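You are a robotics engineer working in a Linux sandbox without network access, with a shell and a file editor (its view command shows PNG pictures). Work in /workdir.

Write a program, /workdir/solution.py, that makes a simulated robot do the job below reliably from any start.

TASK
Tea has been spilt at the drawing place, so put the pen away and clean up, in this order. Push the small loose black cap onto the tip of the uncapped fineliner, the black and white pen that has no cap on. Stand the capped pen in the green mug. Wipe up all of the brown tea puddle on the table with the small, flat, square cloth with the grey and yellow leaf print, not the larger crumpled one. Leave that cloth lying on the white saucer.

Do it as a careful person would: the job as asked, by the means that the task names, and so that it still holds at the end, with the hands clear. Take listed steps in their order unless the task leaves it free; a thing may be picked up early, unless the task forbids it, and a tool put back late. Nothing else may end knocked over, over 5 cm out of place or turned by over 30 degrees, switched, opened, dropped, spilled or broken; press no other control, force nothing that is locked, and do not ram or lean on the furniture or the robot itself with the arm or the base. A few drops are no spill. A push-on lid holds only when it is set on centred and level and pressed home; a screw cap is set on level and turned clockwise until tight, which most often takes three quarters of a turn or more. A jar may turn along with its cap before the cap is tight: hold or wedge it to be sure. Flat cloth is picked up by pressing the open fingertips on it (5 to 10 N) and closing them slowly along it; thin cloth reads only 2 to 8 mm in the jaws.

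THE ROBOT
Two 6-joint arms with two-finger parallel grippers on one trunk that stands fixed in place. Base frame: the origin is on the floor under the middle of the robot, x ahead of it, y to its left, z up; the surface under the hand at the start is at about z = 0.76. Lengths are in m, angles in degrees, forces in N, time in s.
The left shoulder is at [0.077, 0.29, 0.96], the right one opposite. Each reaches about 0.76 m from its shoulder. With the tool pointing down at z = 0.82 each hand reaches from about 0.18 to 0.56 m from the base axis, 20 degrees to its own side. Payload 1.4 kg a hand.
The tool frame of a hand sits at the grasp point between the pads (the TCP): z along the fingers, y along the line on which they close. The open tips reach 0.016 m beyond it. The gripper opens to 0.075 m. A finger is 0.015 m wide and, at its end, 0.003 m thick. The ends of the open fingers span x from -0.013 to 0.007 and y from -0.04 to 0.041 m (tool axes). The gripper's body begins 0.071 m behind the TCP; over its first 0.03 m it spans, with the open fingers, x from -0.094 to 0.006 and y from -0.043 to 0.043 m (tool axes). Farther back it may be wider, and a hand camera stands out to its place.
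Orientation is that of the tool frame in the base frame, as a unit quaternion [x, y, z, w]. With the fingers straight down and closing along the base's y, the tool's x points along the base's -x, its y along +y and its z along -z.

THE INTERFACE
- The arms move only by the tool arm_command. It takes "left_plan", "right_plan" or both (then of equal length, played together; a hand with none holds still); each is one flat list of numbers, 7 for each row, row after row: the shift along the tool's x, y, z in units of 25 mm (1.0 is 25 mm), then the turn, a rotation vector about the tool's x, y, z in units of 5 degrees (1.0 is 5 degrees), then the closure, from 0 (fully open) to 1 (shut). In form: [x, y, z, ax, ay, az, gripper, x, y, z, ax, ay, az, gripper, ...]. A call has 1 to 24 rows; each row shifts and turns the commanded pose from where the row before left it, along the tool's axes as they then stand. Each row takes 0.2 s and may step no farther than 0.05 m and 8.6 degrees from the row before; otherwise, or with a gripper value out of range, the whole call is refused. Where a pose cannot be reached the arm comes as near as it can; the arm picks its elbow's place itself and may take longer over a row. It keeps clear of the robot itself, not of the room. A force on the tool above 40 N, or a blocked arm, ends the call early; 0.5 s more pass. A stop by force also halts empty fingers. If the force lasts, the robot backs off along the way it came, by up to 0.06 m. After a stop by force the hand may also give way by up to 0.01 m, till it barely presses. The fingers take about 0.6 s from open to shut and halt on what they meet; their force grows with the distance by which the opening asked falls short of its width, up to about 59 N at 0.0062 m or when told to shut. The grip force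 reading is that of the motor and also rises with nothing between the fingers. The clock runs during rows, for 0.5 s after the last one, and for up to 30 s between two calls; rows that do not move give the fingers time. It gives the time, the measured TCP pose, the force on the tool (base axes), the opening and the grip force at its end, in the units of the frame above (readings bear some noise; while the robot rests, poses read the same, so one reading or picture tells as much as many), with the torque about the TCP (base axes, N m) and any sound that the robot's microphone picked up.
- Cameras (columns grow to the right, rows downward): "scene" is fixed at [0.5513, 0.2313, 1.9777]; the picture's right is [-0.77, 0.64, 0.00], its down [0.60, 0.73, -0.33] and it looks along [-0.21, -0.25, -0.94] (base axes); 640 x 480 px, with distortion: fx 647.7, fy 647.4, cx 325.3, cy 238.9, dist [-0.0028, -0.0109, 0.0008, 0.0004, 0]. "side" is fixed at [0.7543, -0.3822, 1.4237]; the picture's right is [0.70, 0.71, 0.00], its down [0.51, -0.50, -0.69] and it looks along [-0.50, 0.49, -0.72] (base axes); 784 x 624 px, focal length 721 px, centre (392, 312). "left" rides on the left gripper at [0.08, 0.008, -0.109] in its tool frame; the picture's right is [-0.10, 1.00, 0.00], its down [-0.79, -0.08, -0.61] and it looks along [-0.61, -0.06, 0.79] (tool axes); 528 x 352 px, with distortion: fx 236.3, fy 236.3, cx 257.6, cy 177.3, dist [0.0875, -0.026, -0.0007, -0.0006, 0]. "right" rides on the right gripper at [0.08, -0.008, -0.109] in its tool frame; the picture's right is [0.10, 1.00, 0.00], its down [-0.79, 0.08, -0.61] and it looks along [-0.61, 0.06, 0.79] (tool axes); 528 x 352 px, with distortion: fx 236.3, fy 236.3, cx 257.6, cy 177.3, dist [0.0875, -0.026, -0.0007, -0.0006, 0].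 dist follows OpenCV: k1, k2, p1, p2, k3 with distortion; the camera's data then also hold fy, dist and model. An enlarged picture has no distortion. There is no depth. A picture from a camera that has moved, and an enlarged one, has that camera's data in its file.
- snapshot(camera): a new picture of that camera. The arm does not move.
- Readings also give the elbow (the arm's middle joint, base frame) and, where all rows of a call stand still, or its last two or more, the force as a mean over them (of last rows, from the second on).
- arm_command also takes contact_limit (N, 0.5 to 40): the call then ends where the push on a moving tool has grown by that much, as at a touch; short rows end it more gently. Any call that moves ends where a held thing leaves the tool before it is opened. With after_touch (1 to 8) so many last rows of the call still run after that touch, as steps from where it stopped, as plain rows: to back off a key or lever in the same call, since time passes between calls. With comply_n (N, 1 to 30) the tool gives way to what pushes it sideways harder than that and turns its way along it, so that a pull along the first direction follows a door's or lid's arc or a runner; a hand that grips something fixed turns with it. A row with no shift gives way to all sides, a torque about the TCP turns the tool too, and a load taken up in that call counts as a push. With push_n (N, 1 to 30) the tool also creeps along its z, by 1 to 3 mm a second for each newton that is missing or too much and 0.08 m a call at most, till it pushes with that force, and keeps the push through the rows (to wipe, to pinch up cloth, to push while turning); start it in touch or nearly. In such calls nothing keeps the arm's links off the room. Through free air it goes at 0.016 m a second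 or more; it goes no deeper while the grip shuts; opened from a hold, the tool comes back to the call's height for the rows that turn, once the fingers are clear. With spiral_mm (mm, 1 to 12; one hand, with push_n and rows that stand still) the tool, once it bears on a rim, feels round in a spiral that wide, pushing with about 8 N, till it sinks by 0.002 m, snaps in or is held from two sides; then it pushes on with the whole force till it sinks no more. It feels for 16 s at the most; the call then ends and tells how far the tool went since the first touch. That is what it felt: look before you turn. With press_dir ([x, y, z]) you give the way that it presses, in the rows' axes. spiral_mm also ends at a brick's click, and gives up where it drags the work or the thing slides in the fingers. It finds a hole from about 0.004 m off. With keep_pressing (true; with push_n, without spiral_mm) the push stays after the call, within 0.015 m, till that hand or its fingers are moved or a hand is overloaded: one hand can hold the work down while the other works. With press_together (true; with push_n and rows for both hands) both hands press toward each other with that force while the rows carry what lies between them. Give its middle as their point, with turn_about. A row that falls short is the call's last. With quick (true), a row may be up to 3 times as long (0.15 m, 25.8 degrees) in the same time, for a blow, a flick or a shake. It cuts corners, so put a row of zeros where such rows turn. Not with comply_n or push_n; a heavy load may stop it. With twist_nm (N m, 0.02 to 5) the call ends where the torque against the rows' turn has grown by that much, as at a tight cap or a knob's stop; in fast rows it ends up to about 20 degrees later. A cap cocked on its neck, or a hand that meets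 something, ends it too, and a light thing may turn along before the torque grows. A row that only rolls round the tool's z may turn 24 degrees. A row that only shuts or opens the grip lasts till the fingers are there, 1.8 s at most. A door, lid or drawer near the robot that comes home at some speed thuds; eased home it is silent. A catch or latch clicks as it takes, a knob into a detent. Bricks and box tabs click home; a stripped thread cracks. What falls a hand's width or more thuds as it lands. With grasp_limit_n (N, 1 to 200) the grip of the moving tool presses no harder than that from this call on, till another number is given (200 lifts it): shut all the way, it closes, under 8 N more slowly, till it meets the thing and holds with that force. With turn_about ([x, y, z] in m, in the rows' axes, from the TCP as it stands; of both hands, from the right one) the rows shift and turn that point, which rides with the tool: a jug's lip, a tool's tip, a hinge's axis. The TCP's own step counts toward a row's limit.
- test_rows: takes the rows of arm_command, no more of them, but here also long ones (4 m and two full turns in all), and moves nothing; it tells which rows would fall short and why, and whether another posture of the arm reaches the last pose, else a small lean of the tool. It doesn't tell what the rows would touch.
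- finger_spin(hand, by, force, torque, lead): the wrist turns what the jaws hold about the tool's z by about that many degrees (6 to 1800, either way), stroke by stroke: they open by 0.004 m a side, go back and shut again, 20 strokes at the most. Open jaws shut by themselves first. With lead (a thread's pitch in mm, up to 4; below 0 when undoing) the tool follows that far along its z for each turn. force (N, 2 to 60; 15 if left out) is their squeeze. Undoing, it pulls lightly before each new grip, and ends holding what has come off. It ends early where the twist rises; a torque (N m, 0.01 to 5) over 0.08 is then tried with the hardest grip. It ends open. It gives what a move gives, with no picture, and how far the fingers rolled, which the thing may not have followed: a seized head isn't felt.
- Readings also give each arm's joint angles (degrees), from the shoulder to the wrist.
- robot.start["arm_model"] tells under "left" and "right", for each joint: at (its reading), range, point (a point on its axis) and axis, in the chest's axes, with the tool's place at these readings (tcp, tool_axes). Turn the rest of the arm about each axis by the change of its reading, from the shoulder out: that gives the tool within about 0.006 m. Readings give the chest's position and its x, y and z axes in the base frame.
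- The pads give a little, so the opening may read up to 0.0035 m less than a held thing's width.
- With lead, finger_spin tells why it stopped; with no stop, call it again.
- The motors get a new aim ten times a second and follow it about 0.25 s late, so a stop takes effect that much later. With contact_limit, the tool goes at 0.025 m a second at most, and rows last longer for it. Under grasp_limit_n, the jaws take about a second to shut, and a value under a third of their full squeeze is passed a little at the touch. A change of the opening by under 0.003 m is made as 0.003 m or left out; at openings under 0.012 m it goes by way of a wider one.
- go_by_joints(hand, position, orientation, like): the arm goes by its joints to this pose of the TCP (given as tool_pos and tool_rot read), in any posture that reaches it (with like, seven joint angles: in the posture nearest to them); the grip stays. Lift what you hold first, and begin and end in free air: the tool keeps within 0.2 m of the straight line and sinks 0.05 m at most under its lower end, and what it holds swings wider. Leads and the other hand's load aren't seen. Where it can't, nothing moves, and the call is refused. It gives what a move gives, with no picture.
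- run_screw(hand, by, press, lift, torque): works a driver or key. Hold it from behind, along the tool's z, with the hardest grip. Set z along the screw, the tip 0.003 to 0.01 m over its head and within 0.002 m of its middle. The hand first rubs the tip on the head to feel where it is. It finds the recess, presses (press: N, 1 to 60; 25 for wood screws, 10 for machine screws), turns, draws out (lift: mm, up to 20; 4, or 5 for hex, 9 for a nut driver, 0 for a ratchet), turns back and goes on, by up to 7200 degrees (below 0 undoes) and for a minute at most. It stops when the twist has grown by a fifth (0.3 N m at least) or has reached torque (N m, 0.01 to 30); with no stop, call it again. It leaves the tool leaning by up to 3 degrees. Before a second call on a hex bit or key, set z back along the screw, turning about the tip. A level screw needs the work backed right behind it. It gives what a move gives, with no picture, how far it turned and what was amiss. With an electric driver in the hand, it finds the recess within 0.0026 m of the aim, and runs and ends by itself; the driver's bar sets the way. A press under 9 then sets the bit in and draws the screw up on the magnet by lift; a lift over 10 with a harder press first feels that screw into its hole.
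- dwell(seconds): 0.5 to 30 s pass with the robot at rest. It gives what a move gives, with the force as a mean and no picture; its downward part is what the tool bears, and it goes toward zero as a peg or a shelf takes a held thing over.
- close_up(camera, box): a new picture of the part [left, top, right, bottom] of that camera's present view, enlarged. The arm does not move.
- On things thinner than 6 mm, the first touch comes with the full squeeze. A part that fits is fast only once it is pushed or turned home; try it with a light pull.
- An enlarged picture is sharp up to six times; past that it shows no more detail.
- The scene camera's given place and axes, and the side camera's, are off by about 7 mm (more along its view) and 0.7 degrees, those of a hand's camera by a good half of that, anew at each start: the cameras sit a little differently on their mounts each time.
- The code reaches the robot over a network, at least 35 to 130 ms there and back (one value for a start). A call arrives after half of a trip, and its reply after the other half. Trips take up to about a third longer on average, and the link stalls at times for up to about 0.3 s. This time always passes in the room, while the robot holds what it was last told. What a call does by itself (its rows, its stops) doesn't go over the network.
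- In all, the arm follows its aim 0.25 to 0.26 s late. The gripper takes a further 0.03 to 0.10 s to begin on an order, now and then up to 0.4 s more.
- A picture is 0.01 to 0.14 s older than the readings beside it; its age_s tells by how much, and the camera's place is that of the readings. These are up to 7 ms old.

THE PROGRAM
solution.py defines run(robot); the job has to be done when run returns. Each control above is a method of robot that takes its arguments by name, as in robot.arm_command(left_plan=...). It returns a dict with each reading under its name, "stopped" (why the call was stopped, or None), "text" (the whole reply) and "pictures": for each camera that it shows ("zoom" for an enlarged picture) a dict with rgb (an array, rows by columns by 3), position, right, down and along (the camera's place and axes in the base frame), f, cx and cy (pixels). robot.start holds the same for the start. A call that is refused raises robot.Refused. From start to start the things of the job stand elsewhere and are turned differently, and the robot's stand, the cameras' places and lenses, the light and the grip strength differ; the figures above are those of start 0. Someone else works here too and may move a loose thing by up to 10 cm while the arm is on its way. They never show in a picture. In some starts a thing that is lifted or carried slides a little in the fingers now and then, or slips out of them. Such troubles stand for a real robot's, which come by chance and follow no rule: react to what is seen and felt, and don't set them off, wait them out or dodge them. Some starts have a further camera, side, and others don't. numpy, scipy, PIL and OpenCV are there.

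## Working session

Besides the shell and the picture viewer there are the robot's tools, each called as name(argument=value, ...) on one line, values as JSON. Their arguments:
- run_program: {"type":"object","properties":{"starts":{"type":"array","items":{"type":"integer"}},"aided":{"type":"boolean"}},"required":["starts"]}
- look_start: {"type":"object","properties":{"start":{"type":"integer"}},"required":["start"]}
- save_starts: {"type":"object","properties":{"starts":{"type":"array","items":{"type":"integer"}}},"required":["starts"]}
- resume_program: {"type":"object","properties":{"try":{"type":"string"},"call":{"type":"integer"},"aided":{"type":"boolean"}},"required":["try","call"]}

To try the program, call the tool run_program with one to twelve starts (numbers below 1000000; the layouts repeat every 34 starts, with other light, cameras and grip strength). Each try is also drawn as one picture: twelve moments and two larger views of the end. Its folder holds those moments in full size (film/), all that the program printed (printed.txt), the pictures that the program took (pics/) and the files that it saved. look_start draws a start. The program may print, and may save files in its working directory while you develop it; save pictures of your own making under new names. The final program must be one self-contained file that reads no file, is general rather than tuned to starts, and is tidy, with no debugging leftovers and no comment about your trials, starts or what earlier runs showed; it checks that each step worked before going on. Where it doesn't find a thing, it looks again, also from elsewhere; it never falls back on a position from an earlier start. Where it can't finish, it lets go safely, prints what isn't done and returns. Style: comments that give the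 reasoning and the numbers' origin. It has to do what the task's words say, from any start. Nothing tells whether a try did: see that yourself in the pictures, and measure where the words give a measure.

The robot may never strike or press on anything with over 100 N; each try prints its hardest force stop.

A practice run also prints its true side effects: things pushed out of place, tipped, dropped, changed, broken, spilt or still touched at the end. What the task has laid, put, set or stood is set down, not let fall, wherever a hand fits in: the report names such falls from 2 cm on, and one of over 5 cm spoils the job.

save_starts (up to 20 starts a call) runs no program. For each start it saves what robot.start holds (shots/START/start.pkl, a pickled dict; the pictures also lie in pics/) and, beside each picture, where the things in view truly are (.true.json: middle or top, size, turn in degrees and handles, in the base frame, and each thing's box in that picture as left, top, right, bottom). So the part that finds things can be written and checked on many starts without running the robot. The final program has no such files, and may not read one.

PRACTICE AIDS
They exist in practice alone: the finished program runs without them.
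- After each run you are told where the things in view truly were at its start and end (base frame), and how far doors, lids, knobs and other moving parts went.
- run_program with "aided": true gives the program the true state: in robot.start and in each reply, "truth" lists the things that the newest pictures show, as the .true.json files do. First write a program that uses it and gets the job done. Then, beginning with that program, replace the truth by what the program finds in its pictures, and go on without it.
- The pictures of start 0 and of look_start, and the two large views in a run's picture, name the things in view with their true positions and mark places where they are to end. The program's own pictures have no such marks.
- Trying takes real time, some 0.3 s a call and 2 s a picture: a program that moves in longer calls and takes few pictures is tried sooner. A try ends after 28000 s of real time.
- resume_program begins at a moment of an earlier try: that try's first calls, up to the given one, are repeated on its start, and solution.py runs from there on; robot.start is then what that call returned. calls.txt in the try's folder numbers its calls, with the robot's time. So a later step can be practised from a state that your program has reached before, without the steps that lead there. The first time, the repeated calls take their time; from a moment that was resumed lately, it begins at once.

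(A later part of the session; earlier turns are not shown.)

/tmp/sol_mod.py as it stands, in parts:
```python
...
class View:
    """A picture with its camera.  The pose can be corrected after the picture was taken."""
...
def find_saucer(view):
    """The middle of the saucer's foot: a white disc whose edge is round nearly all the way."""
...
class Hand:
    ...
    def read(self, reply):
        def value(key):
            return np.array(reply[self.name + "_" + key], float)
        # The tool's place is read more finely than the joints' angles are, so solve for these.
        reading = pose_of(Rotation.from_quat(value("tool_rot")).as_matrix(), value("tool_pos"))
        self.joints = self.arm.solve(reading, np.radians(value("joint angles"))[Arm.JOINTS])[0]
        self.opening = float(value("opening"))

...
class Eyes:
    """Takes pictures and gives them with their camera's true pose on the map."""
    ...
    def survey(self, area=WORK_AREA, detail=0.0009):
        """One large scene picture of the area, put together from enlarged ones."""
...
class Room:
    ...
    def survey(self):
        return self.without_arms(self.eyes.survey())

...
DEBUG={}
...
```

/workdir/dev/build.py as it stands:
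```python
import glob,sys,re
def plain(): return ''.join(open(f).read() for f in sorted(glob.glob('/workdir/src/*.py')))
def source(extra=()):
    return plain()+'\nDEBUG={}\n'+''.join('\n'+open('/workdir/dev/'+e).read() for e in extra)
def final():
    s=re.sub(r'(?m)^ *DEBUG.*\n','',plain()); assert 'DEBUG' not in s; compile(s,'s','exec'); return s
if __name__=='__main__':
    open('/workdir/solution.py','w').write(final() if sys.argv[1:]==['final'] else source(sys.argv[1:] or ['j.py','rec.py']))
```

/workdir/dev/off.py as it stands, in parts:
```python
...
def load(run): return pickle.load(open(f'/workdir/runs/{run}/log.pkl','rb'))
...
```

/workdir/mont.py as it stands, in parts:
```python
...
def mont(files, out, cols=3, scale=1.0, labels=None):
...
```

run_program(starts=[340563,994908,159176,415002,683554,76954,862168,562913,99702,612097,61816,954893], aided=false)

```text
start 340563: the program ran to its end; ended at 260 s after 146 calls; force stops 0; side effects: none; picture: runs/027_start340563/film.png
truly, at the start (base frame, m): 0.5 mm fineliner pen middle [0.416, 0.034, 0.765], turned -99.0 degrees; leaf print cloth middle [0.442, 0.113, 0.763], its own corners [[0.397, 0.165, 0.762], [0.392, 0.155, 0.766], [0.488, 0.156, 0.766], [0.493, 0.154, 0.762]], 55% lying open; saucer middle [0.338, -0.21, 0.769], turned -132.0 degrees; pressed seed head middle [0.344, 0.345, 0.773], turned -90.0 degrees; mug middle [0.489, -0.227, 0.807], turned 76.0 degrees; pressed dandelion middle [0.398, 0.357, 0.773], turned -90.0 degrees; mobile phone middle [0.397, 0.453, 0.764], turned -89.0 degrees; pen cap middle [0.339, -0.05, 0.779], turned -90.0 degrees; pressed dandelion leaf middle [0.371, 0.285, 0.773], turned -90.0 degrees; pressed rock rose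 middle [0.323, 0.256, 0.773], turned -90.0 degrees; blotting board middle [0.404, 0.288, 0.772], turned -90.0 degrees; 0.3 mm fineliner pen middle [0.415, 0.54, 0.765], turned -101.0 degrees; flower press board middle [0.396, 0.281, 0.766], turned -91.0 degrees; magnifying glass middle [0.45, 0.508, 0.764], turned -5.0 degrees; pressed daisy middle [0.473, 0.334, 0.774], turned -90.0 degrees; pressed cranesbill middle [0.343, 0.226, 0.773], turned -90.0 degrees
truly, at the end (base frame, m): 0.5 mm fineliner pen middle [0.482, -0.253, 0.821], turned -128.0 degrees; mug top [0.485, -0.244, 0.767], turned 76.0 degrees; leaf print cloth middle [0.34, -0.208, 0.782], its own corners [[0.342, -0.193, 0.769], [0.355, -0.163, 0.776], [0.378, -0.234, 0.775], [0.361, -0.229, 0.772]], 21% lying open; saucer middle [0.338, -0.21, 0.769], turned -132.0 degrees; magnifying glass middle [0.4, -0.479, 0.764], turned -90.0 degrees; 0.3 mm fineliner pen middle [0.415, 0.54, 0.765], turned -101.0 degrees; mobile phone middle [0.397, 0.453, 0.764], turned -89.0 degrees; pressed seed head middle [0.344, 0.345, 0.773], turned -90.0 degrees; magnifying glass middle [0.45, 0.508, 0.764], turned -5.0 degrees; pressed dandelion middle [0.398, 0.357, 0.773], turned -90.0 degrees; pencil middle [0.441, 0.545, 0.764], turned 79.0 degrees; lavender sketch middle [0.444, 0.648, 0.76], its own corners [[0.366, 0.74, 0.76], [0.336, 0.595, 0.76], [0.522, 0.556, 0.76], [0.552, 0.701, 0.76]], 100% lying open; pressed rock rose middle [0.323, 0.256, 0.773], turned -90.0 degrees; pen cap middle [0.464, -0.276, 0.869], turned -68.0 degrees; pressed dandelion leaf middle [0.371, 0.285, 0.773], turned -90.0 degrees; pencil middle [0.489, -0.65, 0.764], turned -90.0 degrees
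truly, parts that move: ink pad lid turns from 0 (shut) to 170 (open) degrees: -0 at the start, -0 to -0 on the way, -0 at the end
Not done: nothing

start 994908: the program ran to its end; ended at 277 s after 151 calls; force stops 0; side effects: none; picture: runs/027_start994908/film.png
truly, at the start (base frame, m): 0.5 mm fineliner pen middle [0.416, 0.084, 0.765], turned -99.0 degrees; mug top [0.477, -0.18, 0.767], turned -2.0 degrees; leaf print cloth middle [0.442, 0.163, 0.763], its own corners [[0.397, 0.215, 0.762], [0.392, 0.205, 0.766], [0.488, 0.206, 0.766], [0.493, 0.204, 0.762]], 55% lying open; saucer middle [0.321, -0.177, 0.769], turned -165.0 degrees; pen cap middle [0.339, 0.0, 0.779], turned -90.0 degrees; pressed cranesbill middle [0.343, 0.276, 0.773], turned -90.0 degrees; mug middle [0.495, -0.181, 0.807], turned -2.0 degrees; pressed rock rose middle [0.323, 0.306, 0.773], turned -90.0 degrees; pressed flowering sprig middle [0.443, 0.288, 0.773], turned -90.0 degrees; round glass cup middle [0.557, 0.214, 0.794], turned -48.0 degrees; pressed dandelion leaf middle [0.371, 0.335, 0.773], turned -90.0 degrees; flower press board middle [0.396, 0.331, 0.766], turned -91.0 degrees; lemongrass bunch middle [0.592, 0.149, 0.875], turned -90.0 degrees; blotting board middle [0.404, 0.338, 0.772], turned -90.0 degrees; lemongrass vase middle [0.622, 0.122, 0.796], turned -90.0 degrees; pressed seed head middle [0.344, 0.395, 0.773], turned -90.0 degrees
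truly, at the end (base frame, m): 0.5 mm fineliner pen middle [0.469, -0.195, 0.824], turned -51.0 degrees; mug top [0.477, -0.18, 0.767], turned -2.0 degrees; leaf print cloth middle [0.32, -0.176, 0.78], its own corners [[0.332, -0.143, 0.767], [0.313, -0.142, 0.767], [0.372, -0.155, 0.779], [0.365, -0.151, 0.777]], 22% lying open; saucer middle [0.321, -0.177, 0.769], turned -165.0 degrees; pressed seed head middle [0.344, 0.395, 0.773], turned -90.0 degrees; mobile phone middle [0.397, 0.503, 0.764], turned -89.0 degrees; 0.3 mm fineliner pen middle [0.415, 0.59, 0.765], turned -101.0 degrees; pressed dandelion middle [0.397, 0.407, 0.773], turned -90.0 degrees; magnifying glass middle [0.45, 0.558, 0.764], turned -5.0 degrees; magnifying glass middle [0.4, -0.429, 0.764], turned -90.0 degrees; pencil middle [0.441, 0.596, 0.764], turned 79.0 degrees; pressed rock rose middle [0.323, 0.306, 0.773], turned -90.0 degrees; pressed dandelion leaf middle [0.371, 0.335, 0.773], turned -90.0 degrees; pen cap middle [0.471, 0.579, 0.766], turned -101.0 degrees; blotting board middle [0.404, 0.338, 0.772], turned -90.0 degrees; flower press board middle [0.396, 0.331, 0.766], turned -91.0 degrees
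truly, parts that move: ink pad lid turns from 0 (shut) to 170 (open) degrees: -0 at the start, -0 to -0 on the way, -0 at the end
Not done: nothing

start 159176: the program ran to its end; ended at 306 s after 172 calls; force stops 0; side effects: none; picture: runs/027_start159176/film.png
truly, at the start (base frame, m): 0.5 mm fineliner pen middle [0.416, 0.084, 0.765], turned -99.0 degrees; mug top [0.49, -0.326, 0.767], turned 69.0 degrees; leaf print cloth middle [0.442, 0.163, 0.763], its own corners [[0.397, 0.215, 0.762], [0.392, 0.205, 0.766], [0.488, 0.206, 0.766], [0.493, 0.204, 0.762]], 55% lying open; saucer middle [0.321, -0.115, 0.769], turned 35.0 degrees; mug middle [0.497, -0.309, 0.807], turned 69.0 degrees; pressed seed head middle [0.344, 0.395, 0.773], turned -90.0 degrees; magnifying glass middle [0.4, -0.429, 0.764], turned -90.0 degrees; pressed dandelion middle [0.397, 0.407, 0.773], turned -90.0 degrees; pressed rock rose middle [0.323, 0.306, 0.773], turned -90.0 degrees; mobile phone middle [0.397, 0.503, 0.764], turned -89.0 degrees; pressed dandelion leaf middle [0.371, 0.335, 0.773], turned -90.0 degrees; blotting board middle [0.404, 0.338, 0.772], turned -90.0 degrees; flower press board middle [0.396, 0.331, 0.766], turned -91.0 degrees; pressed cranesbill middle [0.343, 0.276, 0.773], turned -90.0 degrees; pressed daisy middle [0.473, 0.384, 0.774], turned -90.0 degrees; 0.3 mm fineliner pen middle [0.415, 0.59, 0.765], turned -101.0 degrees
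truly, at the end (base frame, m): 0.5 mm fineliner pen middle [0.482, -0.34, 0.824], turned -65.0 degrees; mug top [0.49, -0.326, 0.767], turned 69.0 degrees; leaf print cloth middle [0.396, -0.119, 0.78], its own corners [[0.395, -0.101, 0.767], [0.399, -0.071, 0.778], [0.439, -0.12, 0.786], [0.418, -0.146, 0.768]], 25% lying open; saucer middle [0.394, -0.123, 0.769], turned 42.0 degrees; magnifying glass middle [0.4, -0.429, 0.764], turned -90.0 degrees; pressed rock rose middle [0.323, 0.306, 0.773], turned -90.0 degrees; pen cap middle [0.468, -0.358, 0.876], turned -68.0 degrees; pressed dandelion leaf middle [0.371, 0.335, 0.773], turned -90.0 degrees; blotting board middle [0.404, 0.338, 0.772], turned -90.0 degrees; flower press board middle [0.396, 0.331, 0.766], turned -91.0 degrees; pencil middle [0.489, -0.6, 0.764], turned -90.0 degrees; pressed cranesbill middle [0.343, 0.276, 0.773], turned -90.0 degrees; mug middle [0.497, -0.309, 0.807], turned 69.0 degrees; pressed flowering sprig middle [0.443, 0.288, 0.773], turned -90.0 degrees; tea ball's chain middle [0.602, -0.603, 0.769]; tea ball's hook middle [0.582, -0.67, 0.762], turned -90.0 degrees
truly, parts that move: ink pad lid turns from 0 (shut) to 170 (open) degrees: -0 at the start, -0 to -0 on the way, -0 at the end
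While capping the pen, the saucer has been moved.
While leaving the cloth on the saucer, the saucer has been moved.
Not done: nothing

start 415002: the program ran to its end; ended at 277 s after 151 calls; force stops 0; side effects: none; picture: runs/027_start415002/film.png
truly, at the start (base frame, m): 0.5 mm fineliner pen middle [0.416, 0.034, 0.765], turned -99.0 degrees; mug top [0.468, -0.272, 0.767], turned 84.0 degrees; leaf print cloth middle [0.442, 0.113, 0.763], its own corners [[0.397, 0.165, 0.762], [0.392, 0.155, 0.766], [0.488, 0.156, 0.766], [0.493, 0.154, 0.762]], 55% lying open; saucer middle [0.317, -0.204, 0.769], turned -60.0 degrees; pressed seed head middle [0.344, 0.345, 0.773], turned -90.0 degrees; mobile phone middle [0.397, 0.453, 0.764], turned -89.0 degrees; pressed dandelion middle [0.398, 0.357, 0.773], turned -90.0 degrees; pressed dandelion leaf middle [0.371, 0.285, 0.773], turned -90.0 degrees; pressed rock rose middle [0.323, 0.256, 0.773], turned -90.0 degrees; 0.3 mm fineliner pen middle [0.415, 0.54, 0.765], turned -101.0 degrees; blotting board middle [0.404, 0.288, 0.772], turned -90.0 degrees; magnifying glass middle [0.45, 0.508, 0.764], turned -5.0 degrees; flower press board middle [0.396, 0.281, 0.766], turned -91.0 degrees; pen cap middle [0.339, -0.05, 0.779], turned -90.0 degrees; pressed daisy middle [0.473, 0.334, 0.774], turned -90.0 degrees; pencil middle [0.441, 0.545, 0.764], turned 79.0 degrees
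truly, at the end (base frame, m): 0.5 mm fineliner pen middle [0.46, -0.285, 0.824], turned -41.0 degrees; mug top [0.468, -0.272, 0.767], turned 84.0 degrees; leaf print cloth middle [0.319, -0.207, 0.777], its own corners [[0.306, -0.169, 0.767], [0.316, -0.165, 0.783], [0.368, -0.181, 0.779], [0.358, -0.179, 0.776]], 29% lying open; saucer middle [0.317, -0.204, 0.769], turned -60.0 degrees; 0.3 mm fineliner pen middle [0.415, 0.54, 0.765], turned -101.0 degrees; mobile phone middle [0.397, 0.453, 0.764], turned -89.0 degrees; magnifying glass middle [0.4, -0.479, 0.764], turned -90.0 degrees; pressed seed head middle [0.344, 0.345, 0.773], turned -90.0 degrees; magnifying glass middle [0.45, 0.508, 0.764], turned -5.0 degrees; pressed dandelion middle [0.398, 0.357, 0.773], turned -90.0 degrees; pencil middle [0.441, 0.545, 0.764], turned 79.0 degrees; pen cap middle [0.471, 0.529, 0.766], turned -101.0 degrees; pen cap middle [0.445, -0.305, 0.874], turned -62.0 degrees; lavender sketch middle [0.444, 0.648, 0.76], its own corners [[0.366, 0.74, 0.76], [0.336, 0.595, 0.76], [0.522, 0.556, 0.76], [0.552, 0.701, 0.76]], 100% lying open; pressed rock rose middle [0.323, 0.256, 0.773], turned -90.0 degrees; pressed dandelion leaf middle [0.371, 0.285, 0.773], turned -90.0 degrees
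truly, parts that move: ink pad lid turns from 0 (shut) to 170 (open) degrees: -0 at the start, -0 to -0 on the way, -0 at the end
Not done: nothing

start 683554: the program ran to its end; ended at 261 s after 145 calls; force stops 0; side effects: none; picture: runs/027_start683554/film.png
truly, at the start (base frame, m): 0.5 mm fineliner pen middle [0.466, 0.084, 0.765], turned -99.0 degrees; leaf print cloth middle [0.492, 0.163, 0.763], its own corners [[0.447, 0.215, 0.762], [0.442, 0.205, 0.766], [0.538, 0.206, 0.766], [0.543, 0.204, 0.762]], 55% lying open; saucer middle [0.37, -0.134, 0.769], turned -29.0 degrees; mug middle [0.537, -0.188, 0.807], turned -73.0 degrees; pressed seed head middle [0.394, 0.395, 0.773], turned -90.0 degrees; pen cap middle [0.389, 0.0, 0.779], turned -90.0 degrees; pressed rock rose middle [0.373, 0.306, 0.773], turned -90.0 degrees; pressed dandelion middle [0.447, 0.407, 0.773], turned -90.0 degrees; mobile phone middle [0.447, 0.503, 0.764], turned -89.0 degrees; pressed dandelion leaf middle [0.421, 0.335, 0.773], turned -90.0 degrees; blotting board middle [0.454, 0.338, 0.772], turned -90.0 degrees; flower press board middle [0.446, 0.331, 0.766], turned -91.0 degrees; magnifying glass middle [0.45, -0.429, 0.764], turned -90.0 degrees; pressed cranesbill middle [0.393, 0.276, 0.773], turned -90.0 degrees; 0.3 mm fineliner pen middle [0.465, 0.59, 0.765], turned -101.0 degrees; magnifying glass middle [0.5, 0.558, 0.764], turned -5.0 degrees
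truly, at the end (base frame, m): 0.5 mm fineliner pen middle [0.528, -0.175, 0.819], turned -170.0 degrees; mug top [0.532, -0.171, 0.767], turned -73.0 degrees; leaf print cloth middle [0.374, -0.134, 0.782], its own corners [[0.379, -0.106, 0.767], [0.374, -0.089, 0.773], [0.414, -0.134, 0.773], [0.411, -0.146, 0.773]], 22% lying open; saucer middle [0.37, -0.134, 0.769], turned -29.0 degrees; pressed seed head middle [0.394, 0.395, 0.773], turned -90.0 degrees; mobile phone middle [0.447, 0.503, 0.764], turned -89.0 degrees; pressed dandelion middle [0.447, 0.407, 0.773], turned -90.0 degrees; magnifying glass middle [0.45, -0.429, 0.764], turned -90.0 degrees; pressed rock rose middle [0.373, 0.306, 0.773], turned -90.0 degrees; pressed dandelion leaf middle [0.421, 0.335, 0.773], turned -90.0 degrees; blotting board middle [0.454, 0.338, 0.772], turned -90.0 degrees; flower press board middle [0.446, 0.331, 0.766], turned -91.0 degrees; pressed cranesbill middle [0.393, 0.276, 0.773], turned -90.0 degrees; pencil middle [0.539, -0.6, 0.764], turned -90.0 degrees; pressed daisy middle [0.523, 0.384, 0.774], turned -90.0 degrees; pressed flowering sprig middle [0.493, 0.288, 0.773], turned -90.0 degrees
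truly, parts that move: phone side button slides from 0 (shut) to 1 (open) mm: -0 at the start, -0 to -0 on the way, -0 at the end; ink pad lid turns from 0 (shut) to 170 (open) degrees: -0 at the start, -0 to -0 on the way, -0 at the end
Not done: nothing

start 76954: the program ran to its end; ended at 269 s after 148 calls; force stops 0; side effects: none; picture: runs/027_start76954/film.png
truly, at the start (base frame, m): 0.5 mm fineliner pen middle [0.366, 0.134, 0.765], turned -99.0 degrees; mug top [0.45, -0.15, 0.767], turned -90.0 degrees; leaf print cloth middle [0.392, 0.213, 0.763], its own corners [[0.347, 0.265, 0.762], [0.342, 0.255, 0.766], [0.438, 0.256, 0.766], [0.443, 0.254, 0.762]], 55% lying open; saucer middle [0.3, -0.235, 0.769], turned -113.0 degrees; round glass cup middle [0.507, 0.264, 0.794], turned -48.0 degrees; pressed flowering sprig middle [0.393, 0.338, 0.773], turned -90.0 degrees; pressed cranesbill middle [0.293, 0.326, 0.773], turned -90.0 degrees; lemongrass bunch middle [0.542, 0.199, 0.875], turned -90.0 degrees; pen cap middle [0.289, 0.05, 0.779], turned -90.0 degrees; pressed rock rose middle [0.273, 0.356, 0.773], turned -90.0 degrees; lemongrass vase middle [0.572, 0.172, 0.796], turned -90.0 degrees; mug middle [0.45, -0.168, 0.807], turned -90.0 degrees; blotting board middle [0.354, 0.388, 0.772], turned -90.0 degrees; flower press board middle [0.346, 0.381, 0.766], turned -91.0 degrees; pressed dandelion leaf middle [0.321, 0.385, 0.773], turned -90.0 degrees; teapot plunger middle [0.622, 0.329, 0.882], slid to -0.0 (shut 0.0, open 0.045)
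truly, at the end (base frame, m): 0.5 mm fineliner pen middle [0.44, -0.159, 0.823], turned -127.0 degrees; leaf print cloth middle [0.3, -0.236, 0.781], its own corners [[0.308, -0.211, 0.767], [0.304, -0.188, 0.779], [0.339, -0.255, 0.773], [0.332, -0.254, 0.767]], 24% lying open; saucer middle [0.3, -0.235, 0.769], turned -113.0 degrees; pressed seed head middle [0.294, 0.445, 0.773], turned -90.0 degrees; pressed dandelion middle [0.348, 0.457, 0.773], turned -90.0 degrees; mobile phone middle [0.347, 0.553, 0.764], turned -89.0 degrees; pressed rock rose middle [0.273, 0.356, 0.773], turned -90.0 degrees; pressed dandelion leaf middle [0.321, 0.385, 0.773], turned -90.0 degrees; blotting board middle [0.354, 0.388, 0.772], turned -90.0 degrees; flower press board middle [0.346, 0.381, 0.766], turned -91.0 degrees; pressed cranesbill middle [0.293, 0.326, 0.773], turned -90.0 degrees; pressed daisy middle [0.423, 0.434, 0.774], turned -90.0 degrees; magnifying glass middle [0.35, -0.379, 0.764], turned -90.0 degrees; pencil middle [0.439, -0.55, 0.764], turned -90.0 degrees; pressed flowering sprig middle [0.393, 0.338, 0.773], turned -90.0 degrees; tea ball's hook middle [0.532, -0.62, 0.762], turned -90.0 degrees
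truly, parts that move: teapot plunger slides from 0 (shut) to 45 (open) mm: -0 at the start, -0 to -0 on the way, -0 at the end; phone side button slides from 0 (shut) to 1 (open) mm: -0 at the start, -0 to -0 on the way, -0 at the end; ink pad lid turns from 0 (shut) to 170 (open) degrees: -0 at the start, -0 to -0 on the way, -0 at the end
Not done: nothing

start 862168: the program ran to its end; ended at 254 s after 142 calls; force stops 0; side effects: none; picture: runs/027_start862168/film.png
truly, at the start (base frame, m): 0.5 mm fineliner pen middle [0.466, 0.134, 0.765], turned -99.0 degrees; mug top [0.55, -0.15, 0.767], turned -90.0 degrees; leaf print cloth middle [0.492, 0.213, 0.763], its own corners [[0.447, 0.265, 0.762], [0.442, 0.255, 0.766], [0.538, 0.256, 0.766], [0.543, 0.254, 0.762]], 55% lying open; saucer middle [0.368, -0.162, 0.769], turned -113.0 degrees; pen cap middle [0.389, 0.05, 0.779], turned -90.0 degrees; pressed cranesbill middle [0.393, 0.326, 0.773], turned -90.0 degrees; mug middle [0.55, -0.168, 0.807], turned -90.0 degrees; pressed rock rose middle [0.373, 0.356, 0.773], turned -90.0 degrees; pressed flowering sprig middle [0.493, 0.338, 0.773], turned -90.0 degrees; pressed dandelion leaf middle [0.421, 0.385, 0.773], turned -90.0 degrees; magnifying glass middle [0.45, -0.379, 0.764], turned -90.0 degrees; flower press board middle [0.446, 0.381, 0.766], turned -91.0 degrees; blotting board middle [0.454, 0.388, 0.772], turned -90.0 degrees; round glass cup middle [0.607, 0.264, 0.794], turned -48.0 degrees; pressed seed head middle [0.394, 0.445, 0.773], turned -90.0 degrees; pressed dandelion middle [0.448, 0.457, 0.773], turned -90.0 degrees
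truly, at the end (base frame, m): 0.5 mm fineliner pen middle [0.545, -0.163, 0.823], turned -42.0 degrees; mug top [0.55, -0.15, 0.767], turned -90.0 degrees; leaf print cloth middle [0.365, -0.163, 0.782], its own corners [[0.367, -0.138, 0.766], [0.372, -0.114, 0.776], [0.407, -0.185, 0.774], [0.394, -0.189, 0.767]], 24% lying open; saucer middle [0.368, -0.162, 0.769], turned -113.0 degrees; pressed seed head middle [0.394, 0.445, 0.773], turned -90.0 degrees; pressed rock rose middle [0.373, 0.356, 0.773], turned -90.0 degrees; mobile phone middle [0.447, 0.553, 0.764], turned -89.0 degrees; pressed dandelion middle [0.448, 0.457, 0.773], turned -90.0 degrees; pressed dandelion leaf middle [0.421, 0.385, 0.773], turned -90.0 degrees; 0.3 mm fineliner pen middle [0.465, 0.64, 0.765], turned -101.0 degrees; blotting board middle [0.454, 0.388, 0.772], turned -90.0 degrees; pressed cranesbill middle [0.393, 0.326, 0.773], turned -90.0 degrees; flower press board middle [0.446, 0.381, 0.766], turned -91.0 degrees; magnifying glass middle [0.45, -0.379, 0.764], turned -90.0 degrees; magnifying glass middle [0.5, 0.608, 0.764], turned -5.0 degrees; pressed daisy middle [0.523, 0.433, 0.774], turned -90.0 degrees
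truly, parts that move: phone side button slides from 0 (shut) to 1 (open) mm: -0 at the start, -0 to -0 on the way, -0 at the end; ink pad lid turns from 0 (shut) to 170 (open) degrees: -0 at the start, -0 to -0 on the way, -0 at the end
Not done: nothing

start 562913: the program ran to its end; ended at 295 s after 184 calls; force stops 0; side effects: none; picture: runs/027_start562913/film.png
truly, at the start (base frame, m): 0.5 mm fineliner pen middle [0.466, 0.084, 0.765], turned -99.0 degrees; leaf print cloth middle [0.492, 0.163, 0.763], its own corners [[0.447, 0.215, 0.762], [0.442, 0.205, 0.766], [0.538, 0.206, 0.766], [0.543, 0.204, 0.762]], 55% lying open; saucer middle [0.374, -0.28, 0.769], turned -101.0 degrees; mug middle [0.537, -0.205, 0.807], turned 97.0 degrees; pressed seed head middle [0.394, 0.395, 0.773], turned -90.0 degrees; pen cap middle [0.389, 0.0, 0.779], turned -90.0 degrees; pressed rock rose middle [0.373, 0.306, 0.773], turned -90.0 degrees; pressed dandelion middle [0.447, 0.407, 0.773], turned -90.0 degrees; mobile phone middle [0.447, 0.503, 0.764], turned -89.0 degrees; pressed dandelion leaf middle [0.421, 0.335, 0.773], turned -90.0 degrees; magnifying glass middle [0.45, -0.429, 0.764], turned -90.0 degrees; blotting board middle [0.454, 0.338, 0.772], turned -90.0 degrees; flower press board middle [0.446, 0.331, 0.766], turned -91.0 degrees; pressed cranesbill middle [0.393, 0.276, 0.773], turned -90.0 degrees; 0.3 mm fineliner pen middle [0.465, 0.59, 0.765], turned -101.0 degrees; magnifying glass middle [0.5, 0.558, 0.764], turned -5.0 degrees
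truly, at the end (base frame, m): 0.5 mm fineliner pen middle [0.527, -0.233, 0.823], turned -124.0 degrees; mug top [0.539, -0.223, 0.767], turned 97.0 degrees; leaf print cloth middle [0.376, -0.281, 0.779], its own corners [[0.348, -0.274, 0.767], [0.351, -0.252, 0.783], [0.427, -0.25, 0.781], [0.426, -0.278, 0.778]], 27% lying open; saucer middle [0.374, -0.28, 0.769], turned -101.0 degrees; pressed seed head middle [0.394, 0.395, 0.773], turned -90.0 degrees; mobile phone middle [0.447, 0.503, 0.764], turned -89.0 degrees; magnifying glass middle [0.45, -0.429, 0.764], turned -90.0 degrees; 0.3 mm fineliner pen middle [0.465, 0.59, 0.765], turned -101.0 degrees; pressed dandelion middle [0.447, 0.407, 0.773], turned -90.0 degrees; pressed rock rose middle [0.373, 0.306, 0.773], turned -90.0 degrees; magnifying glass middle [0.5, 0.558, 0.764], turned -5.0 degrees; pressed dandelion leaf middle [0.421, 0.335, 0.773], turned -90.0 degrees; pencil middle [0.491, 0.596, 0.764], turned 79.0 degrees; blotting board middle [0.454, 0.338, 0.772], turned -90.0 degrees; flower press board middle [0.446, 0.331, 0.766], turned -91.0 degrees; pressed cranesbill middle [0.393, 0.276, 0.773], turned -90.0 degrees
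truly, parts that move: phone side button slides from 0 (shut) to 1 (open) mm: -0 at the start, -0 to -0 on the way, -0 at the end; ink pad lid turns from 0 (shut) to 170 (open) degrees: -0 at the start, -0 to -0 on the way, -0 at the end
Not done: nothing

start 99702: the program ran to its end; ended at 265 s after 148 calls; force stops 0; side effects: none; picture: runs/027_start99702/film.png
truly, at the start (base frame, m): 0.5 mm fineliner pen middle [0.366, 0.134, 0.765], turned -99.0 degrees; mug top [0.426, -0.202, 0.767], turned 80.0 degrees; leaf print cloth middle [0.392, 0.213, 0.763], its own corners [[0.347, 0.265, 0.762], [0.342, 0.255, 0.766], [0.438, 0.256, 0.766], [0.443, 0.254, 0.762]], 55% lying open; saucer middle [0.284, -0.077, 0.769], turned -55.0 degrees; mug middle [0.429, -0.184, 0.807], turned 80.0 degrees; pen cap middle [0.289, 0.05, 0.779], turned -90.0 degrees; pressed cranesbill middle [0.293, 0.326, 0.773], turned -90.0 degrees; round glass cup middle [0.507, 0.264, 0.794], turned -48.0 degrees; lemongrass bunch middle [0.542, 0.199, 0.875], turned -90.0 degrees; pressed flowering sprig middle [0.393, 0.338, 0.773], turned -90.0 degrees; pressed rock rose middle [0.273, 0.356, 0.773], turned -90.0 degrees; lemongrass vase middle [0.572, 0.172, 0.796], turned -90.0 degrees; flower press board middle [0.346, 0.381, 0.766], turned -91.0 degrees; pressed dandelion leaf middle [0.321, 0.385, 0.773], turned -90.0 degrees; blotting board middle [0.354, 0.388, 0.772], turned -90.0 degrees; magnifying glass middle [0.35, -0.379, 0.764], turned -90.0 degrees
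truly, at the end (base frame, m): 0.5 mm fineliner pen middle [0.415, -0.214, 0.824], turned -126.0 degrees; mug top [0.426, -0.202, 0.767], turned 80.0 degrees; leaf print cloth middle [0.285, -0.075, 0.782], its own corners [[0.291, -0.055, 0.767], [0.282, -0.027, 0.777], [0.325, -0.091, 0.773], [0.315, -0.098, 0.767]], 22% lying open; saucer middle [0.284, -0.077, 0.769], turned -55.0 degrees; pressed seed head middle [0.294, 0.445, 0.773], turned -90.0 degrees; pressed dandelion middle [0.348, 0.457, 0.773], turned -90.0 degrees; mobile phone middle [0.347, 0.553, 0.764], turned -89.0 degrees; pressed rock rose middle [0.273, 0.356, 0.773], turned -90.0 degrees; pressed dandelion leaf middle [0.321, 0.385, 0.773], turned -90.0 degrees; blotting board middle [0.354, 0.388, 0.772], turned -90.0 degrees; flower press board middle [0.346, 0.381, 0.766], turned -91.0 degrees; 0.3 mm fineliner pen middle [0.365, 0.64, 0.765], turned -101.0 degrees; pressed cranesbill middle [0.293, 0.326, 0.773], turned -90.0 degrees; magnifying glass middle [0.4, 0.608, 0.764], turned -5.0 degrees; magnifying glass middle [0.35, -0.379, 0.764], turned -90.0 degrees; pencil middle [0.439, -0.55, 0.764], turned -90.0 degrees
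truly, parts that move: phone side button slides from 0 (shut) to 1 (open) mm: -0 at the start, -0 to -0 on the way, -0 at the end; ink pad lid turns from 0 (shut) to 170 (open) degrees: -0 at the start, -0 to -0 on the way, -0 at the end
Not done: nothing

start 612097: the program ran to its end; ended at 265 s after 156 calls; force stops 0; side effects: none; picture: runs/027_start612097/film.png
truly, at the start (base frame, m): 0.5 mm fineliner pen middle [0.466, 0.034, 0.765], turned -99.0 degrees; mug top [0.54, -0.312, 0.767], turned -118.0 degrees; leaf print cloth middle [0.492, 0.113, 0.763], its own corners [[0.447, 0.165, 0.762], [0.442, 0.155, 0.766], [0.538, 0.156, 0.766], [0.543, 0.154, 0.762]], 55% lying open; saucer middle [0.384, -0.319, 0.769], turned 75.0 degrees; pressed seed head middle [0.394, 0.345, 0.773], turned -90.0 degrees; pressed dandelion middle [0.448, 0.357, 0.773], turned -90.0 degrees; mobile phone middle [0.447, 0.453, 0.764], turned -89.0 degrees; pen cap middle [0.389, -0.05, 0.779], turned -90.0 degrees; pressed rock rose middle [0.373, 0.256, 0.773], turned -90.0 degrees; pressed dandelion leaf middle [0.421, 0.285, 0.773], turned -90.0 degrees; blotting board middle [0.454, 0.288, 0.772], turned -90.0 degrees; flower press board middle [0.446, 0.281, 0.766], turned -91.0 degrees; mug middle [0.531, -0.328, 0.807], turned -118.0 degrees; 0.3 mm fineliner pen middle [0.465, 0.54, 0.765], turned -101.0 degrees; pressed cranesbill middle [0.393, 0.226, 0.773], turned -90.0 degrees; magnifying glass middle [0.5, 0.508, 0.764], turned -5.0 degrees
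truly, at the end (base frame, m): 0.5 mm fineliner pen middle [0.531, -0.322, 0.823], turned -58.0 degrees; mug top [0.54, -0.312, 0.767], turned -118.0 degrees; leaf print cloth middle [0.386, -0.32, 0.777], its own corners [[0.351, -0.307, 0.768], [0.375, -0.283, 0.77], [0.444, -0.312, 0.781], [0.423, -0.302, 0.773]], 30% lying open; saucer middle [0.384, -0.319, 0.769], turned 75.0 degrees; magnifying glass middle [0.45, -0.479, 0.764], turned -90.0 degrees; 0.3 mm fineliner pen middle [0.465, 0.54, 0.765], turned -101.0 degrees; mobile phone middle [0.447, 0.453, 0.764], turned -89.0 degrees; pressed seed head middle [0.394, 0.345, 0.773], turned -90.0 degrees; magnifying glass middle [0.5, 0.508, 0.764], turned -5.0 degrees; pencil middle [0.491, 0.545, 0.764], turned 79.0 degrees; pen cap middle [0.514, -0.342, 0.872], turned -52.0 degrees; pressed dandelion middle [0.448, 0.357, 0.773], turned -90.0 degrees; lavender sketch middle [0.494, 0.648, 0.76], its own corners [[0.416, 0.74, 0.76], [0.386, 0.595, 0.76], [0.572, 0.556, 0.76], [0.602, 0.701, 0.76]], 100% lying open; pen cap middle [0.521, 0.529, 0.766], turned -101.0 degrees; pressed rock rose middle [0.373, 0.256, 0.773], turned -90.0 degrees; pressed dandelion leaf middle [0.421, 0.285, 0.773], turned -90.0 degrees
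truly, parts that move: phone side button slides from 0 (shut) to 1 (open) mm: -0 at the start, -0 to -0 on the way, -0 at the end; ink pad lid turns from 0 (shut) to 170 (open) degrees: -0 at the start, -0 to -0 on the way, -0 at the end
Not done: nothing

start 61816: the program ran to its end; ended at 260 s after 147 calls; force stops 0; side effects: none; picture: runs/027_start61816/film.png
truly, at the start (base frame, m): 0.5 mm fineliner pen middle [0.416, 0.084, 0.765], turned -99.0 degrees; mug top [0.483, -0.261, 0.767], turned 80.0 degrees; leaf print cloth middle [0.442, 0.163, 0.763], its own corners [[0.397, 0.215, 0.762], [0.392, 0.205, 0.766], [0.488, 0.206, 0.766], [0.493, 0.204, 0.762]], 55% lying open; saucer middle [0.338, -0.113, 0.769], turned -179.0 degrees; pen cap middle [0.339, 0.0, 0.779], turned -90.0 degrees; pressed cranesbill middle [0.343, 0.276, 0.773], turned -90.0 degrees; pressed rock rose middle [0.323, 0.306, 0.773], turned -90.0 degrees; mug middle [0.486, -0.243, 0.807], turned 80.0 degrees; pressed flowering sprig middle [0.443, 0.288, 0.773], turned -90.0 degrees; round glass cup middle [0.557, 0.214, 0.794], turned -48.0 degrees; lemongrass bunch middle [0.592, 0.149, 0.875], turned -90.0 degrees; pressed dandelion leaf middle [0.371, 0.335, 0.773], turned -90.0 degrees; flower press board middle [0.396, 0.331, 0.766], turned -91.0 degrees; blotting board middle [0.404, 0.338, 0.772], turned -90.0 degrees; lemongrass vase middle [0.622, 0.122, 0.796], turned -90.0 degrees; pressed seed head middle [0.344, 0.395, 0.773], turned -90.0 degrees
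truly, at the end (base frame, m): 0.5 mm fineliner pen middle [0.477, -0.276, 0.824], turned -31.0 degrees; mug top [0.483, -0.261, 0.767], turned 80.0 degrees; leaf print cloth middle [0.338, -0.116, 0.782], its own corners [[0.337, -0.074, 0.771], [0.338, -0.066, 0.774], [0.377, -0.122, 0.775], [0.378, -0.121, 0.772]], 22% lying open; saucer middle [0.338, -0.113, 0.769], turned -179.0 degrees; pressed seed head middle [0.344, 0.395, 0.773], turned -90.0 degrees; mobile phone middle [0.397, 0.503, 0.764], turned -89.0 degrees; 0.3 mm fineliner pen middle [0.415, 0.59, 0.765], turned -101.0 degrees; pressed dandelion middle [0.398, 0.407, 0.773], turned -90.0 degrees; magnifying glass middle [0.4, -0.429, 0.764], turned -90.0 degrees; magnifying glass middle [0.45, 0.558, 0.764], turned -5.0 degrees; pressed rock rose middle [0.323, 0.306, 0.773], turned -90.0 degrees; pressed dandelion leaf middle [0.371, 0.335, 0.773], turned -90.0 degrees; pencil middle [0.441, 0.595, 0.764], turned 79.0 degrees; blotting board middle [0.404, 0.338, 0.772], turned -90.0 degrees; flower press board middle [0.396, 0.331, 0.766], turned -91.0 degrees; pressed cranesbill middle [0.343, 0.276, 0.773], turned -90.0 degrees
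truly, parts that move: phone side button slides from 0 (shut) to 1 (open) mm: -0 at the start, -0 to -0 on the way, -0 at the end; ink pad lid turns from 0 (shut) to 170 (open) degrees: -0 at the start, -0 to -0 on the way, -0 at the end
Not done: nothing

start 954893: the program ran to its end; ended at 261 s after 154 calls; force stops 0; side effects: none; picture: runs/027_start954893/film.png
truly, at the start (base frame, m): 0.5 mm fineliner pen middle [0.466, 0.034, 0.765], turned -99.0 degrees; leaf print cloth middle [0.492, 0.113, 0.763], its own corners [[0.447, 0.165, 0.762], [0.442, 0.155, 0.766], [0.538, 0.156, 0.766], [0.543, 0.154, 0.762]], 55% lying open; saucer middle [0.378, -0.309, 0.769], turned -74.0 degrees; pressed seed head middle [0.394, 0.345, 0.773], turned -90.0 degrees; pressed dandelion middle [0.448, 0.357, 0.773], turned -90.0 degrees; mobile phone middle [0.447, 0.453, 0.764], turned -89.0 degrees; pressed rock rose middle [0.373, 0.256, 0.773], turned -90.0 degrees; pressed dandelion leaf middle [0.421, 0.285, 0.773], turned -90.0 degrees; blotting board middle [0.454, 0.288, 0.772], turned -90.0 degrees; 0.3 mm fineliner pen middle [0.465, 0.54, 0.765], turned -101.0 degrees; flower press board middle [0.446, 0.281, 0.766], turned -91.0 degrees; magnifying glass middle [0.5, 0.508, 0.764], turned -5.0 degrees; pen cap middle [0.389, -0.05, 0.779], turned -90.0 degrees; pressed cranesbill middle [0.393, 0.226, 0.773], turned -90.0 degrees; pressed daisy middle [0.523, 0.333, 0.774], turned -90.0 degrees; pencil middle [0.491, 0.545, 0.764], turned 79.0 degrees
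truly, at the end (base frame, m): 0.5 mm fineliner pen middle [0.533, -0.292, 0.824], turned -50.0 degrees; leaf print cloth middle [0.376, -0.305, 0.778], its own corners [[0.344, -0.294, 0.77], [0.35, -0.277, 0.772], [0.428, -0.277, 0.78], [0.41, -0.279, 0.773]], 28% lying open; saucer middle [0.378, -0.309, 0.769], turned -74.0 degrees; magnifying glass middle [0.45, -0.479, 0.764], turned -90.0 degrees; 0.3 mm fineliner pen middle [0.465, 0.54, 0.765], turned -101.0 degrees; mobile phone middle [0.447, 0.453, 0.764], turned -89.0 degrees; pressed seed head middle [0.394, 0.345, 0.773], turned -90.0 degrees; magnifying glass middle [0.5, 0.508, 0.764], turned -5.0 degrees; pressed dandelion middle [0.448, 0.357, 0.773], turned -90.0 degrees; pencil middle [0.491, 0.545, 0.764], turned 79.0 degrees; pressed rock rose middle [0.373, 0.256, 0.773], turned -90.0 degrees; pen cap middle [0.517, -0.31, 0.875], turned -61.0 degrees; lavender sketch middle [0.494, 0.648, 0.76], its own corners [[0.416, 0.74, 0.76], [0.386, 0.595, 0.76], [0.572, 0.556, 0.76], [0.602, 0.701, 0.76]], 100% lying open; pressed dandelion leaf middle [0.421, 0.285, 0.773], turned -90.0 degrees; pencil middle [0.539, -0.65, 0.764], turned -90.0 degrees; blotting board middle [0.454, 0.288, 0.772], turned -90.0 degrees
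truly, parts that move: ink pad lid turns from 0 (shut) to 170 (open) degrees: -0 at the start, -0 to -0 on the way, -0 at the end
Not done: nothing
```

View /workdir/runs/027_start159176/film.png

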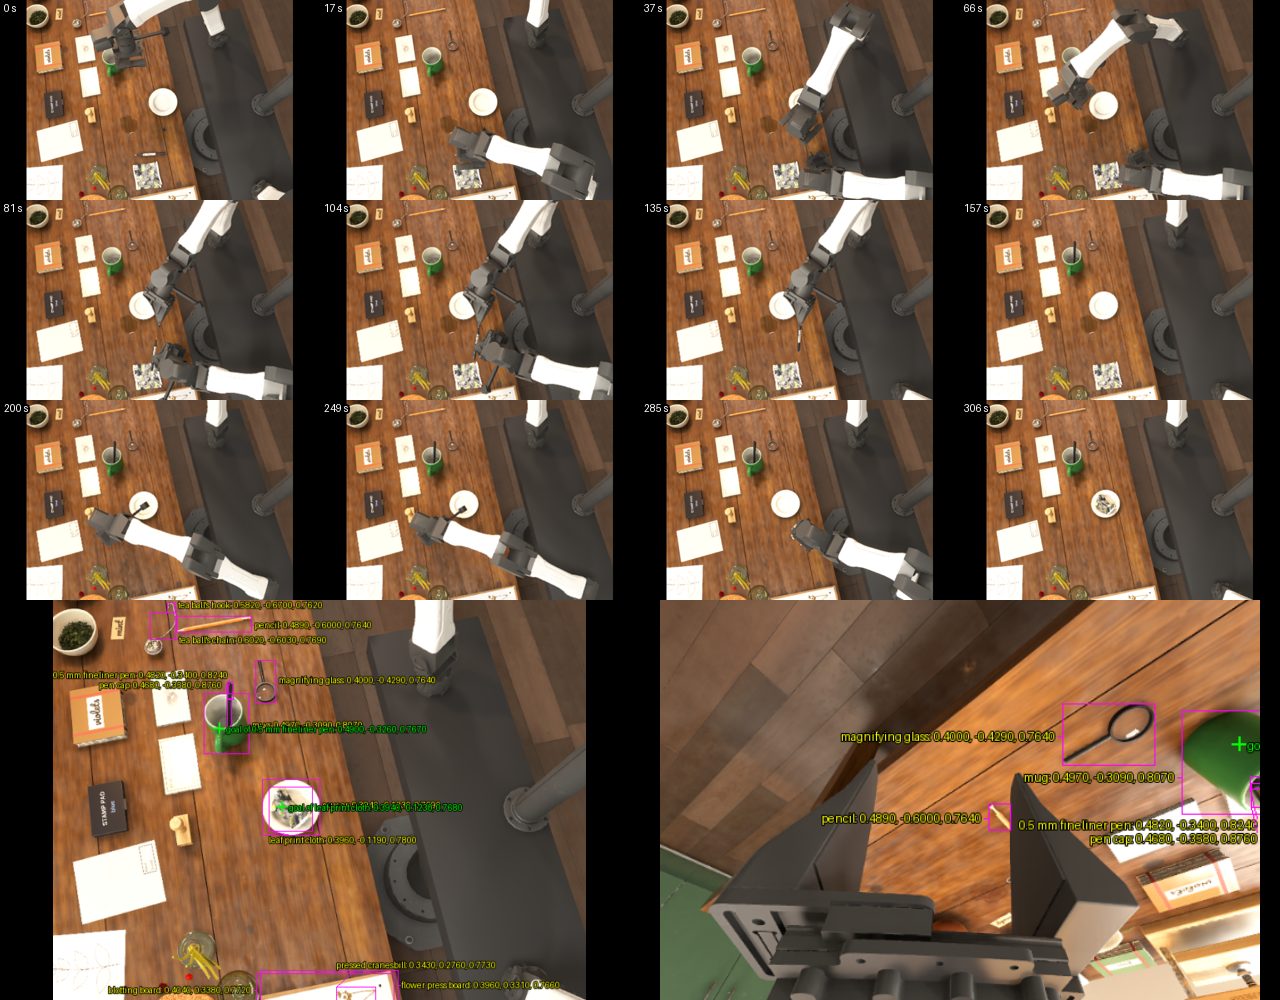

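```bash
cd /workdir && ls runs/027_start159176 runs/027_start159176/film && ls runs/027_start159176/pics | grep png | tr '\n' ' ' && head -5 runs/027_start159176/calls.txt | cut -c1-200 && cat dev/ends.py && cat dev/mont.py 2>/dev/null || cat mont.py
```

```text
runs/027_start159176:
calls.txt
film
film.png
pics
printed.txt
solution.py

runs/027_start159176/film:
00_0s.png
01_17s.png
02_37s.png
03_66s.png
04_81s.png
05_104s.png
06_135s.png
07_157s.png
08_200s.png
09_249s.png
10_285s.png
11_306s.png
000_left.png 000_right.png 000_scene.png 000_side.png 004_scene.png 005_zoom.png 006_zoom.png 007_zoom.png 008_zoom.png 011_left.png 012_scene.png 014_left.png 025_right.png 026_scene.png 030_right.png 044_right.png 045_scene.png 049_scene.png 050_zoom.png 051_zoom.png 052_zoom.png 053_zoom.png 057_right.png 058_scene.png 060_left.png 062_zoom.png 064_zoom.png 071_zoom.png 072_zoom.png 076_zoom.png 078_zoom.png 087_zoom.png 088_zoom.png 092_zoom.png 093_zoom.png 095_zoom.png 096_zoom.png 113_right.png 115_scene.png 119_right.png 120_scene.png 126_zoom.png 128_left.png 129_scene.png 134_left.png 135_scene.png 143_zoom.png 146_left.png 147_scene.png 158_zoom.png 160_left.png 161_scene.png 174_zoom.png 177_left.png 178_scene.png 180_scene.png 181_zoom.png 182_zoom.png 183_zoom.png 184_zoom.png 186_left.png 187_scene.png 189_left.png 190_scene.png 195_scene.png 196_zoom.png 197_zoom.png 198_zoom.png 199_zoom.png 200_zoom.png 1 2.6 s arm_command
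2 5.0 s arm_command
3 5.1 s snapshot
4 5.4 s close_up
5 5.7 s close_up
# per run: puddle before / after, mug and saucer at the end
exec(open('/workdir/dev/off.py').read())
ims=[];lab=[]
for run in sorted(r for r in os.listdir('runs') if r[:3] in sys.argv[1:]):
    log=load(run); S=surveys(run); v0,v1=S[0][1],S[-1][1]
    p=find_puddle(v0).mean(0); m=find_mug(v1); s=find_saucer(v0)
    ims+=[overlay(v0,[],p,0.075,190),overlay(v1,[],p,0.075,190),overlay(v1,[],m.foot+0.09*UP,0.085,190),overlay(v1,[],s,0.075,190)]; lab+=[run[-3:],'','','']
mont(ims,'v/a.png',8,labels=lab)
import cv2, numpy as np, sys
def mont(files, out, cols=3, scale=1.0, labels=None):
    ims=[]
    for i,f in enumerate(files):
        im=cv2.imread(f) if isinstance(f,str) else f
        if scale!=1: im=cv2.resize(im,None,fx=scale,fy=scale,interpolation=cv2.INTER_AREA if scale<1 else cv2.INTER_CUBIC)
        im=im.copy()
        lab=labels[i] if labels else (f.split('/')[-1] if isinstance(f,str) else str(i))
        cv2.putText(im,str(lab),(4,14),cv2.FONT_HERSHEY_SIMPLEX,0.5,(0,255,255),1)
        ims.append(im)
    H=max(i.shape[0] for i in ims); W=max(i.shape[1] for i in ims)
    rows=(len(ims)+cols-1)//cols
    M=np.zeros((rows*H,cols*W,3),np.uint8)
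    for i,im in enumerate(ims):
        M[(i//cols)*H:(i//cols)*H+im.shape[0],(i%cols)*W:(i%cols)*W+im.shape[1]]=im
    cv2.imwrite(out,M)
if __name__=='__main__':
    mont(sys.argv[4:],sys.argv[1],int(sys.argv[2]),float(sys.argv[3]))
```

```bash
cd /workdir && cat runs/027_start159176/pics/005_zoom.json | head -c 600; echo; cat > dev/fin.py <<'EOF'
# checks on final-build runs, from the saved pictures
exec(open('/workdir/dev/off.py').read())
def pic(run,f):
    d=json.load(open(f'runs/{run}/pics/{f[:-4]}.json')); d['rgb']=cv2.imread(f'runs/{run}/pics/{f}')[:,:,::-1].copy(); return View(d)
def pics(run): return sorted(f for f in os.listdir(f'runs/{run}/pics') if f.endswith('.png'))
def survs(run):
    """surveys: a scene snapshot followed by >=3 scene zooms"""
    F=pics(run); out=[]
    for i,f in enumerate(F):
        if f.endswith('scene.png') and f[:3]!='000':
            Z=[]; n=int(f[:3])
            for g in F[i+1:]:
                if g.endswith('zoom.png') and int(g[:3])-n<=len(Z)+2 and len(Z)<4: Z.append(g)
                else: break
            if len(Z)>=3:
                class R:
                    def snapshot(s,camera): return {'pictures':{'scene':raw(f)}}
                    def close_up(s,camera,box): return {'pictures':{'zoom':raw(Z.pop(0))}}
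                def raw(g):
                    d=json.load(open(f'runs/{run}/pics/{g[:-4]}.json')); d['rgb']=cv2.imread(f'runs/{run}/pics/{g}')[:,:,::-1].copy(); return d
                e=Eyes.__new__(Eyes); e.rig=types.SimpleNamespace(hands=[]); e.robot=R(); e.first={'scene':pic(run,'000_scene.png')}
                try: out.append((f,e.survey()))
                except IndexError: pass
    return out
EOF
cat > dev/t40.py <<'EOF'
exec(open('/workdir/dev/fin.py').read())
run='027_start159176'
for f,v in survs(run): print(f,find_saucer(v), round(DEBUG['saucer'],2))
for f in pics(run):
    if f.endswith('scene.png'):
        v=pic(run,f); s=find_saucer(v); print(f,None if s is None else s.round(4),round(DEBUG['saucer'],2))
mont([f'runs/{run}/pics/{f}' for f in('025_right.png','044_right.png','143_zoom.png','174_zoom.png','177_left.png','178_scene.png')],'v/a.png',3,0.7)
EOF
python3 dev/t40.py
```

```text
{"position": [0.3774, 0.1897, 1.8434], "right": [-0.9744, 0.2248, 0.0], "down": [0.2157, 0.935, -0.2815], "along": [-0.0633, -0.2743, -0.9596], "f": 1176.6, "cx": 593.7, "cy": 436.1, "age_s": 0.035}
004_scene.png [ 0.3055 -0.1045  0.76  ] 0.97
049_scene.png [ 0.3865 -0.1075  0.76  ] 0.96
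180_scene.png [ 0.376  -0.1135  0.76  ] 0.96
195_scene.png [ 0.376  -0.1135  0.76  ] 0.82
000_scene.png [ 0.3055 -0.1045  0.76  ] 0.99
004_scene.png [ 0.3055 -0.1045  0.76  ] 0.98
012_scene.png [ 0.3055 -0.1045  0.76  ] 0.98
026_scene.png None 0.25
045_scene.png None 0.28
049_scene.png [ 0.3865 -0.1075  0.76  ] 0.98
058_scene.png None 0.52
115_scene.png [ 0.3865 -0.1075  0.76  ] 0.97
120_scene.png [ 0.3865 -0.1075  0.76  ] 0.97
129_scene.png [ 0.3865 -0.1075  0.76  ] 0.97
135_scene.png [ 0.3865 -0.1075  0.76  ] 0.97
147_scene.png [ 0.385 -0.109  0.76 ] 0.8
161_scene.png [ 0.3835 -0.1135  0.76  ] 0.84
178_scene.png None 0.31
180_scene.png [ 0.376  -0.1135  0.76  ] 0.98
187_scene.png None 0.35
190_scene.png None 0.27
195_scene.png [ 0.376  -0.1135  0.76  ] 0.85
```

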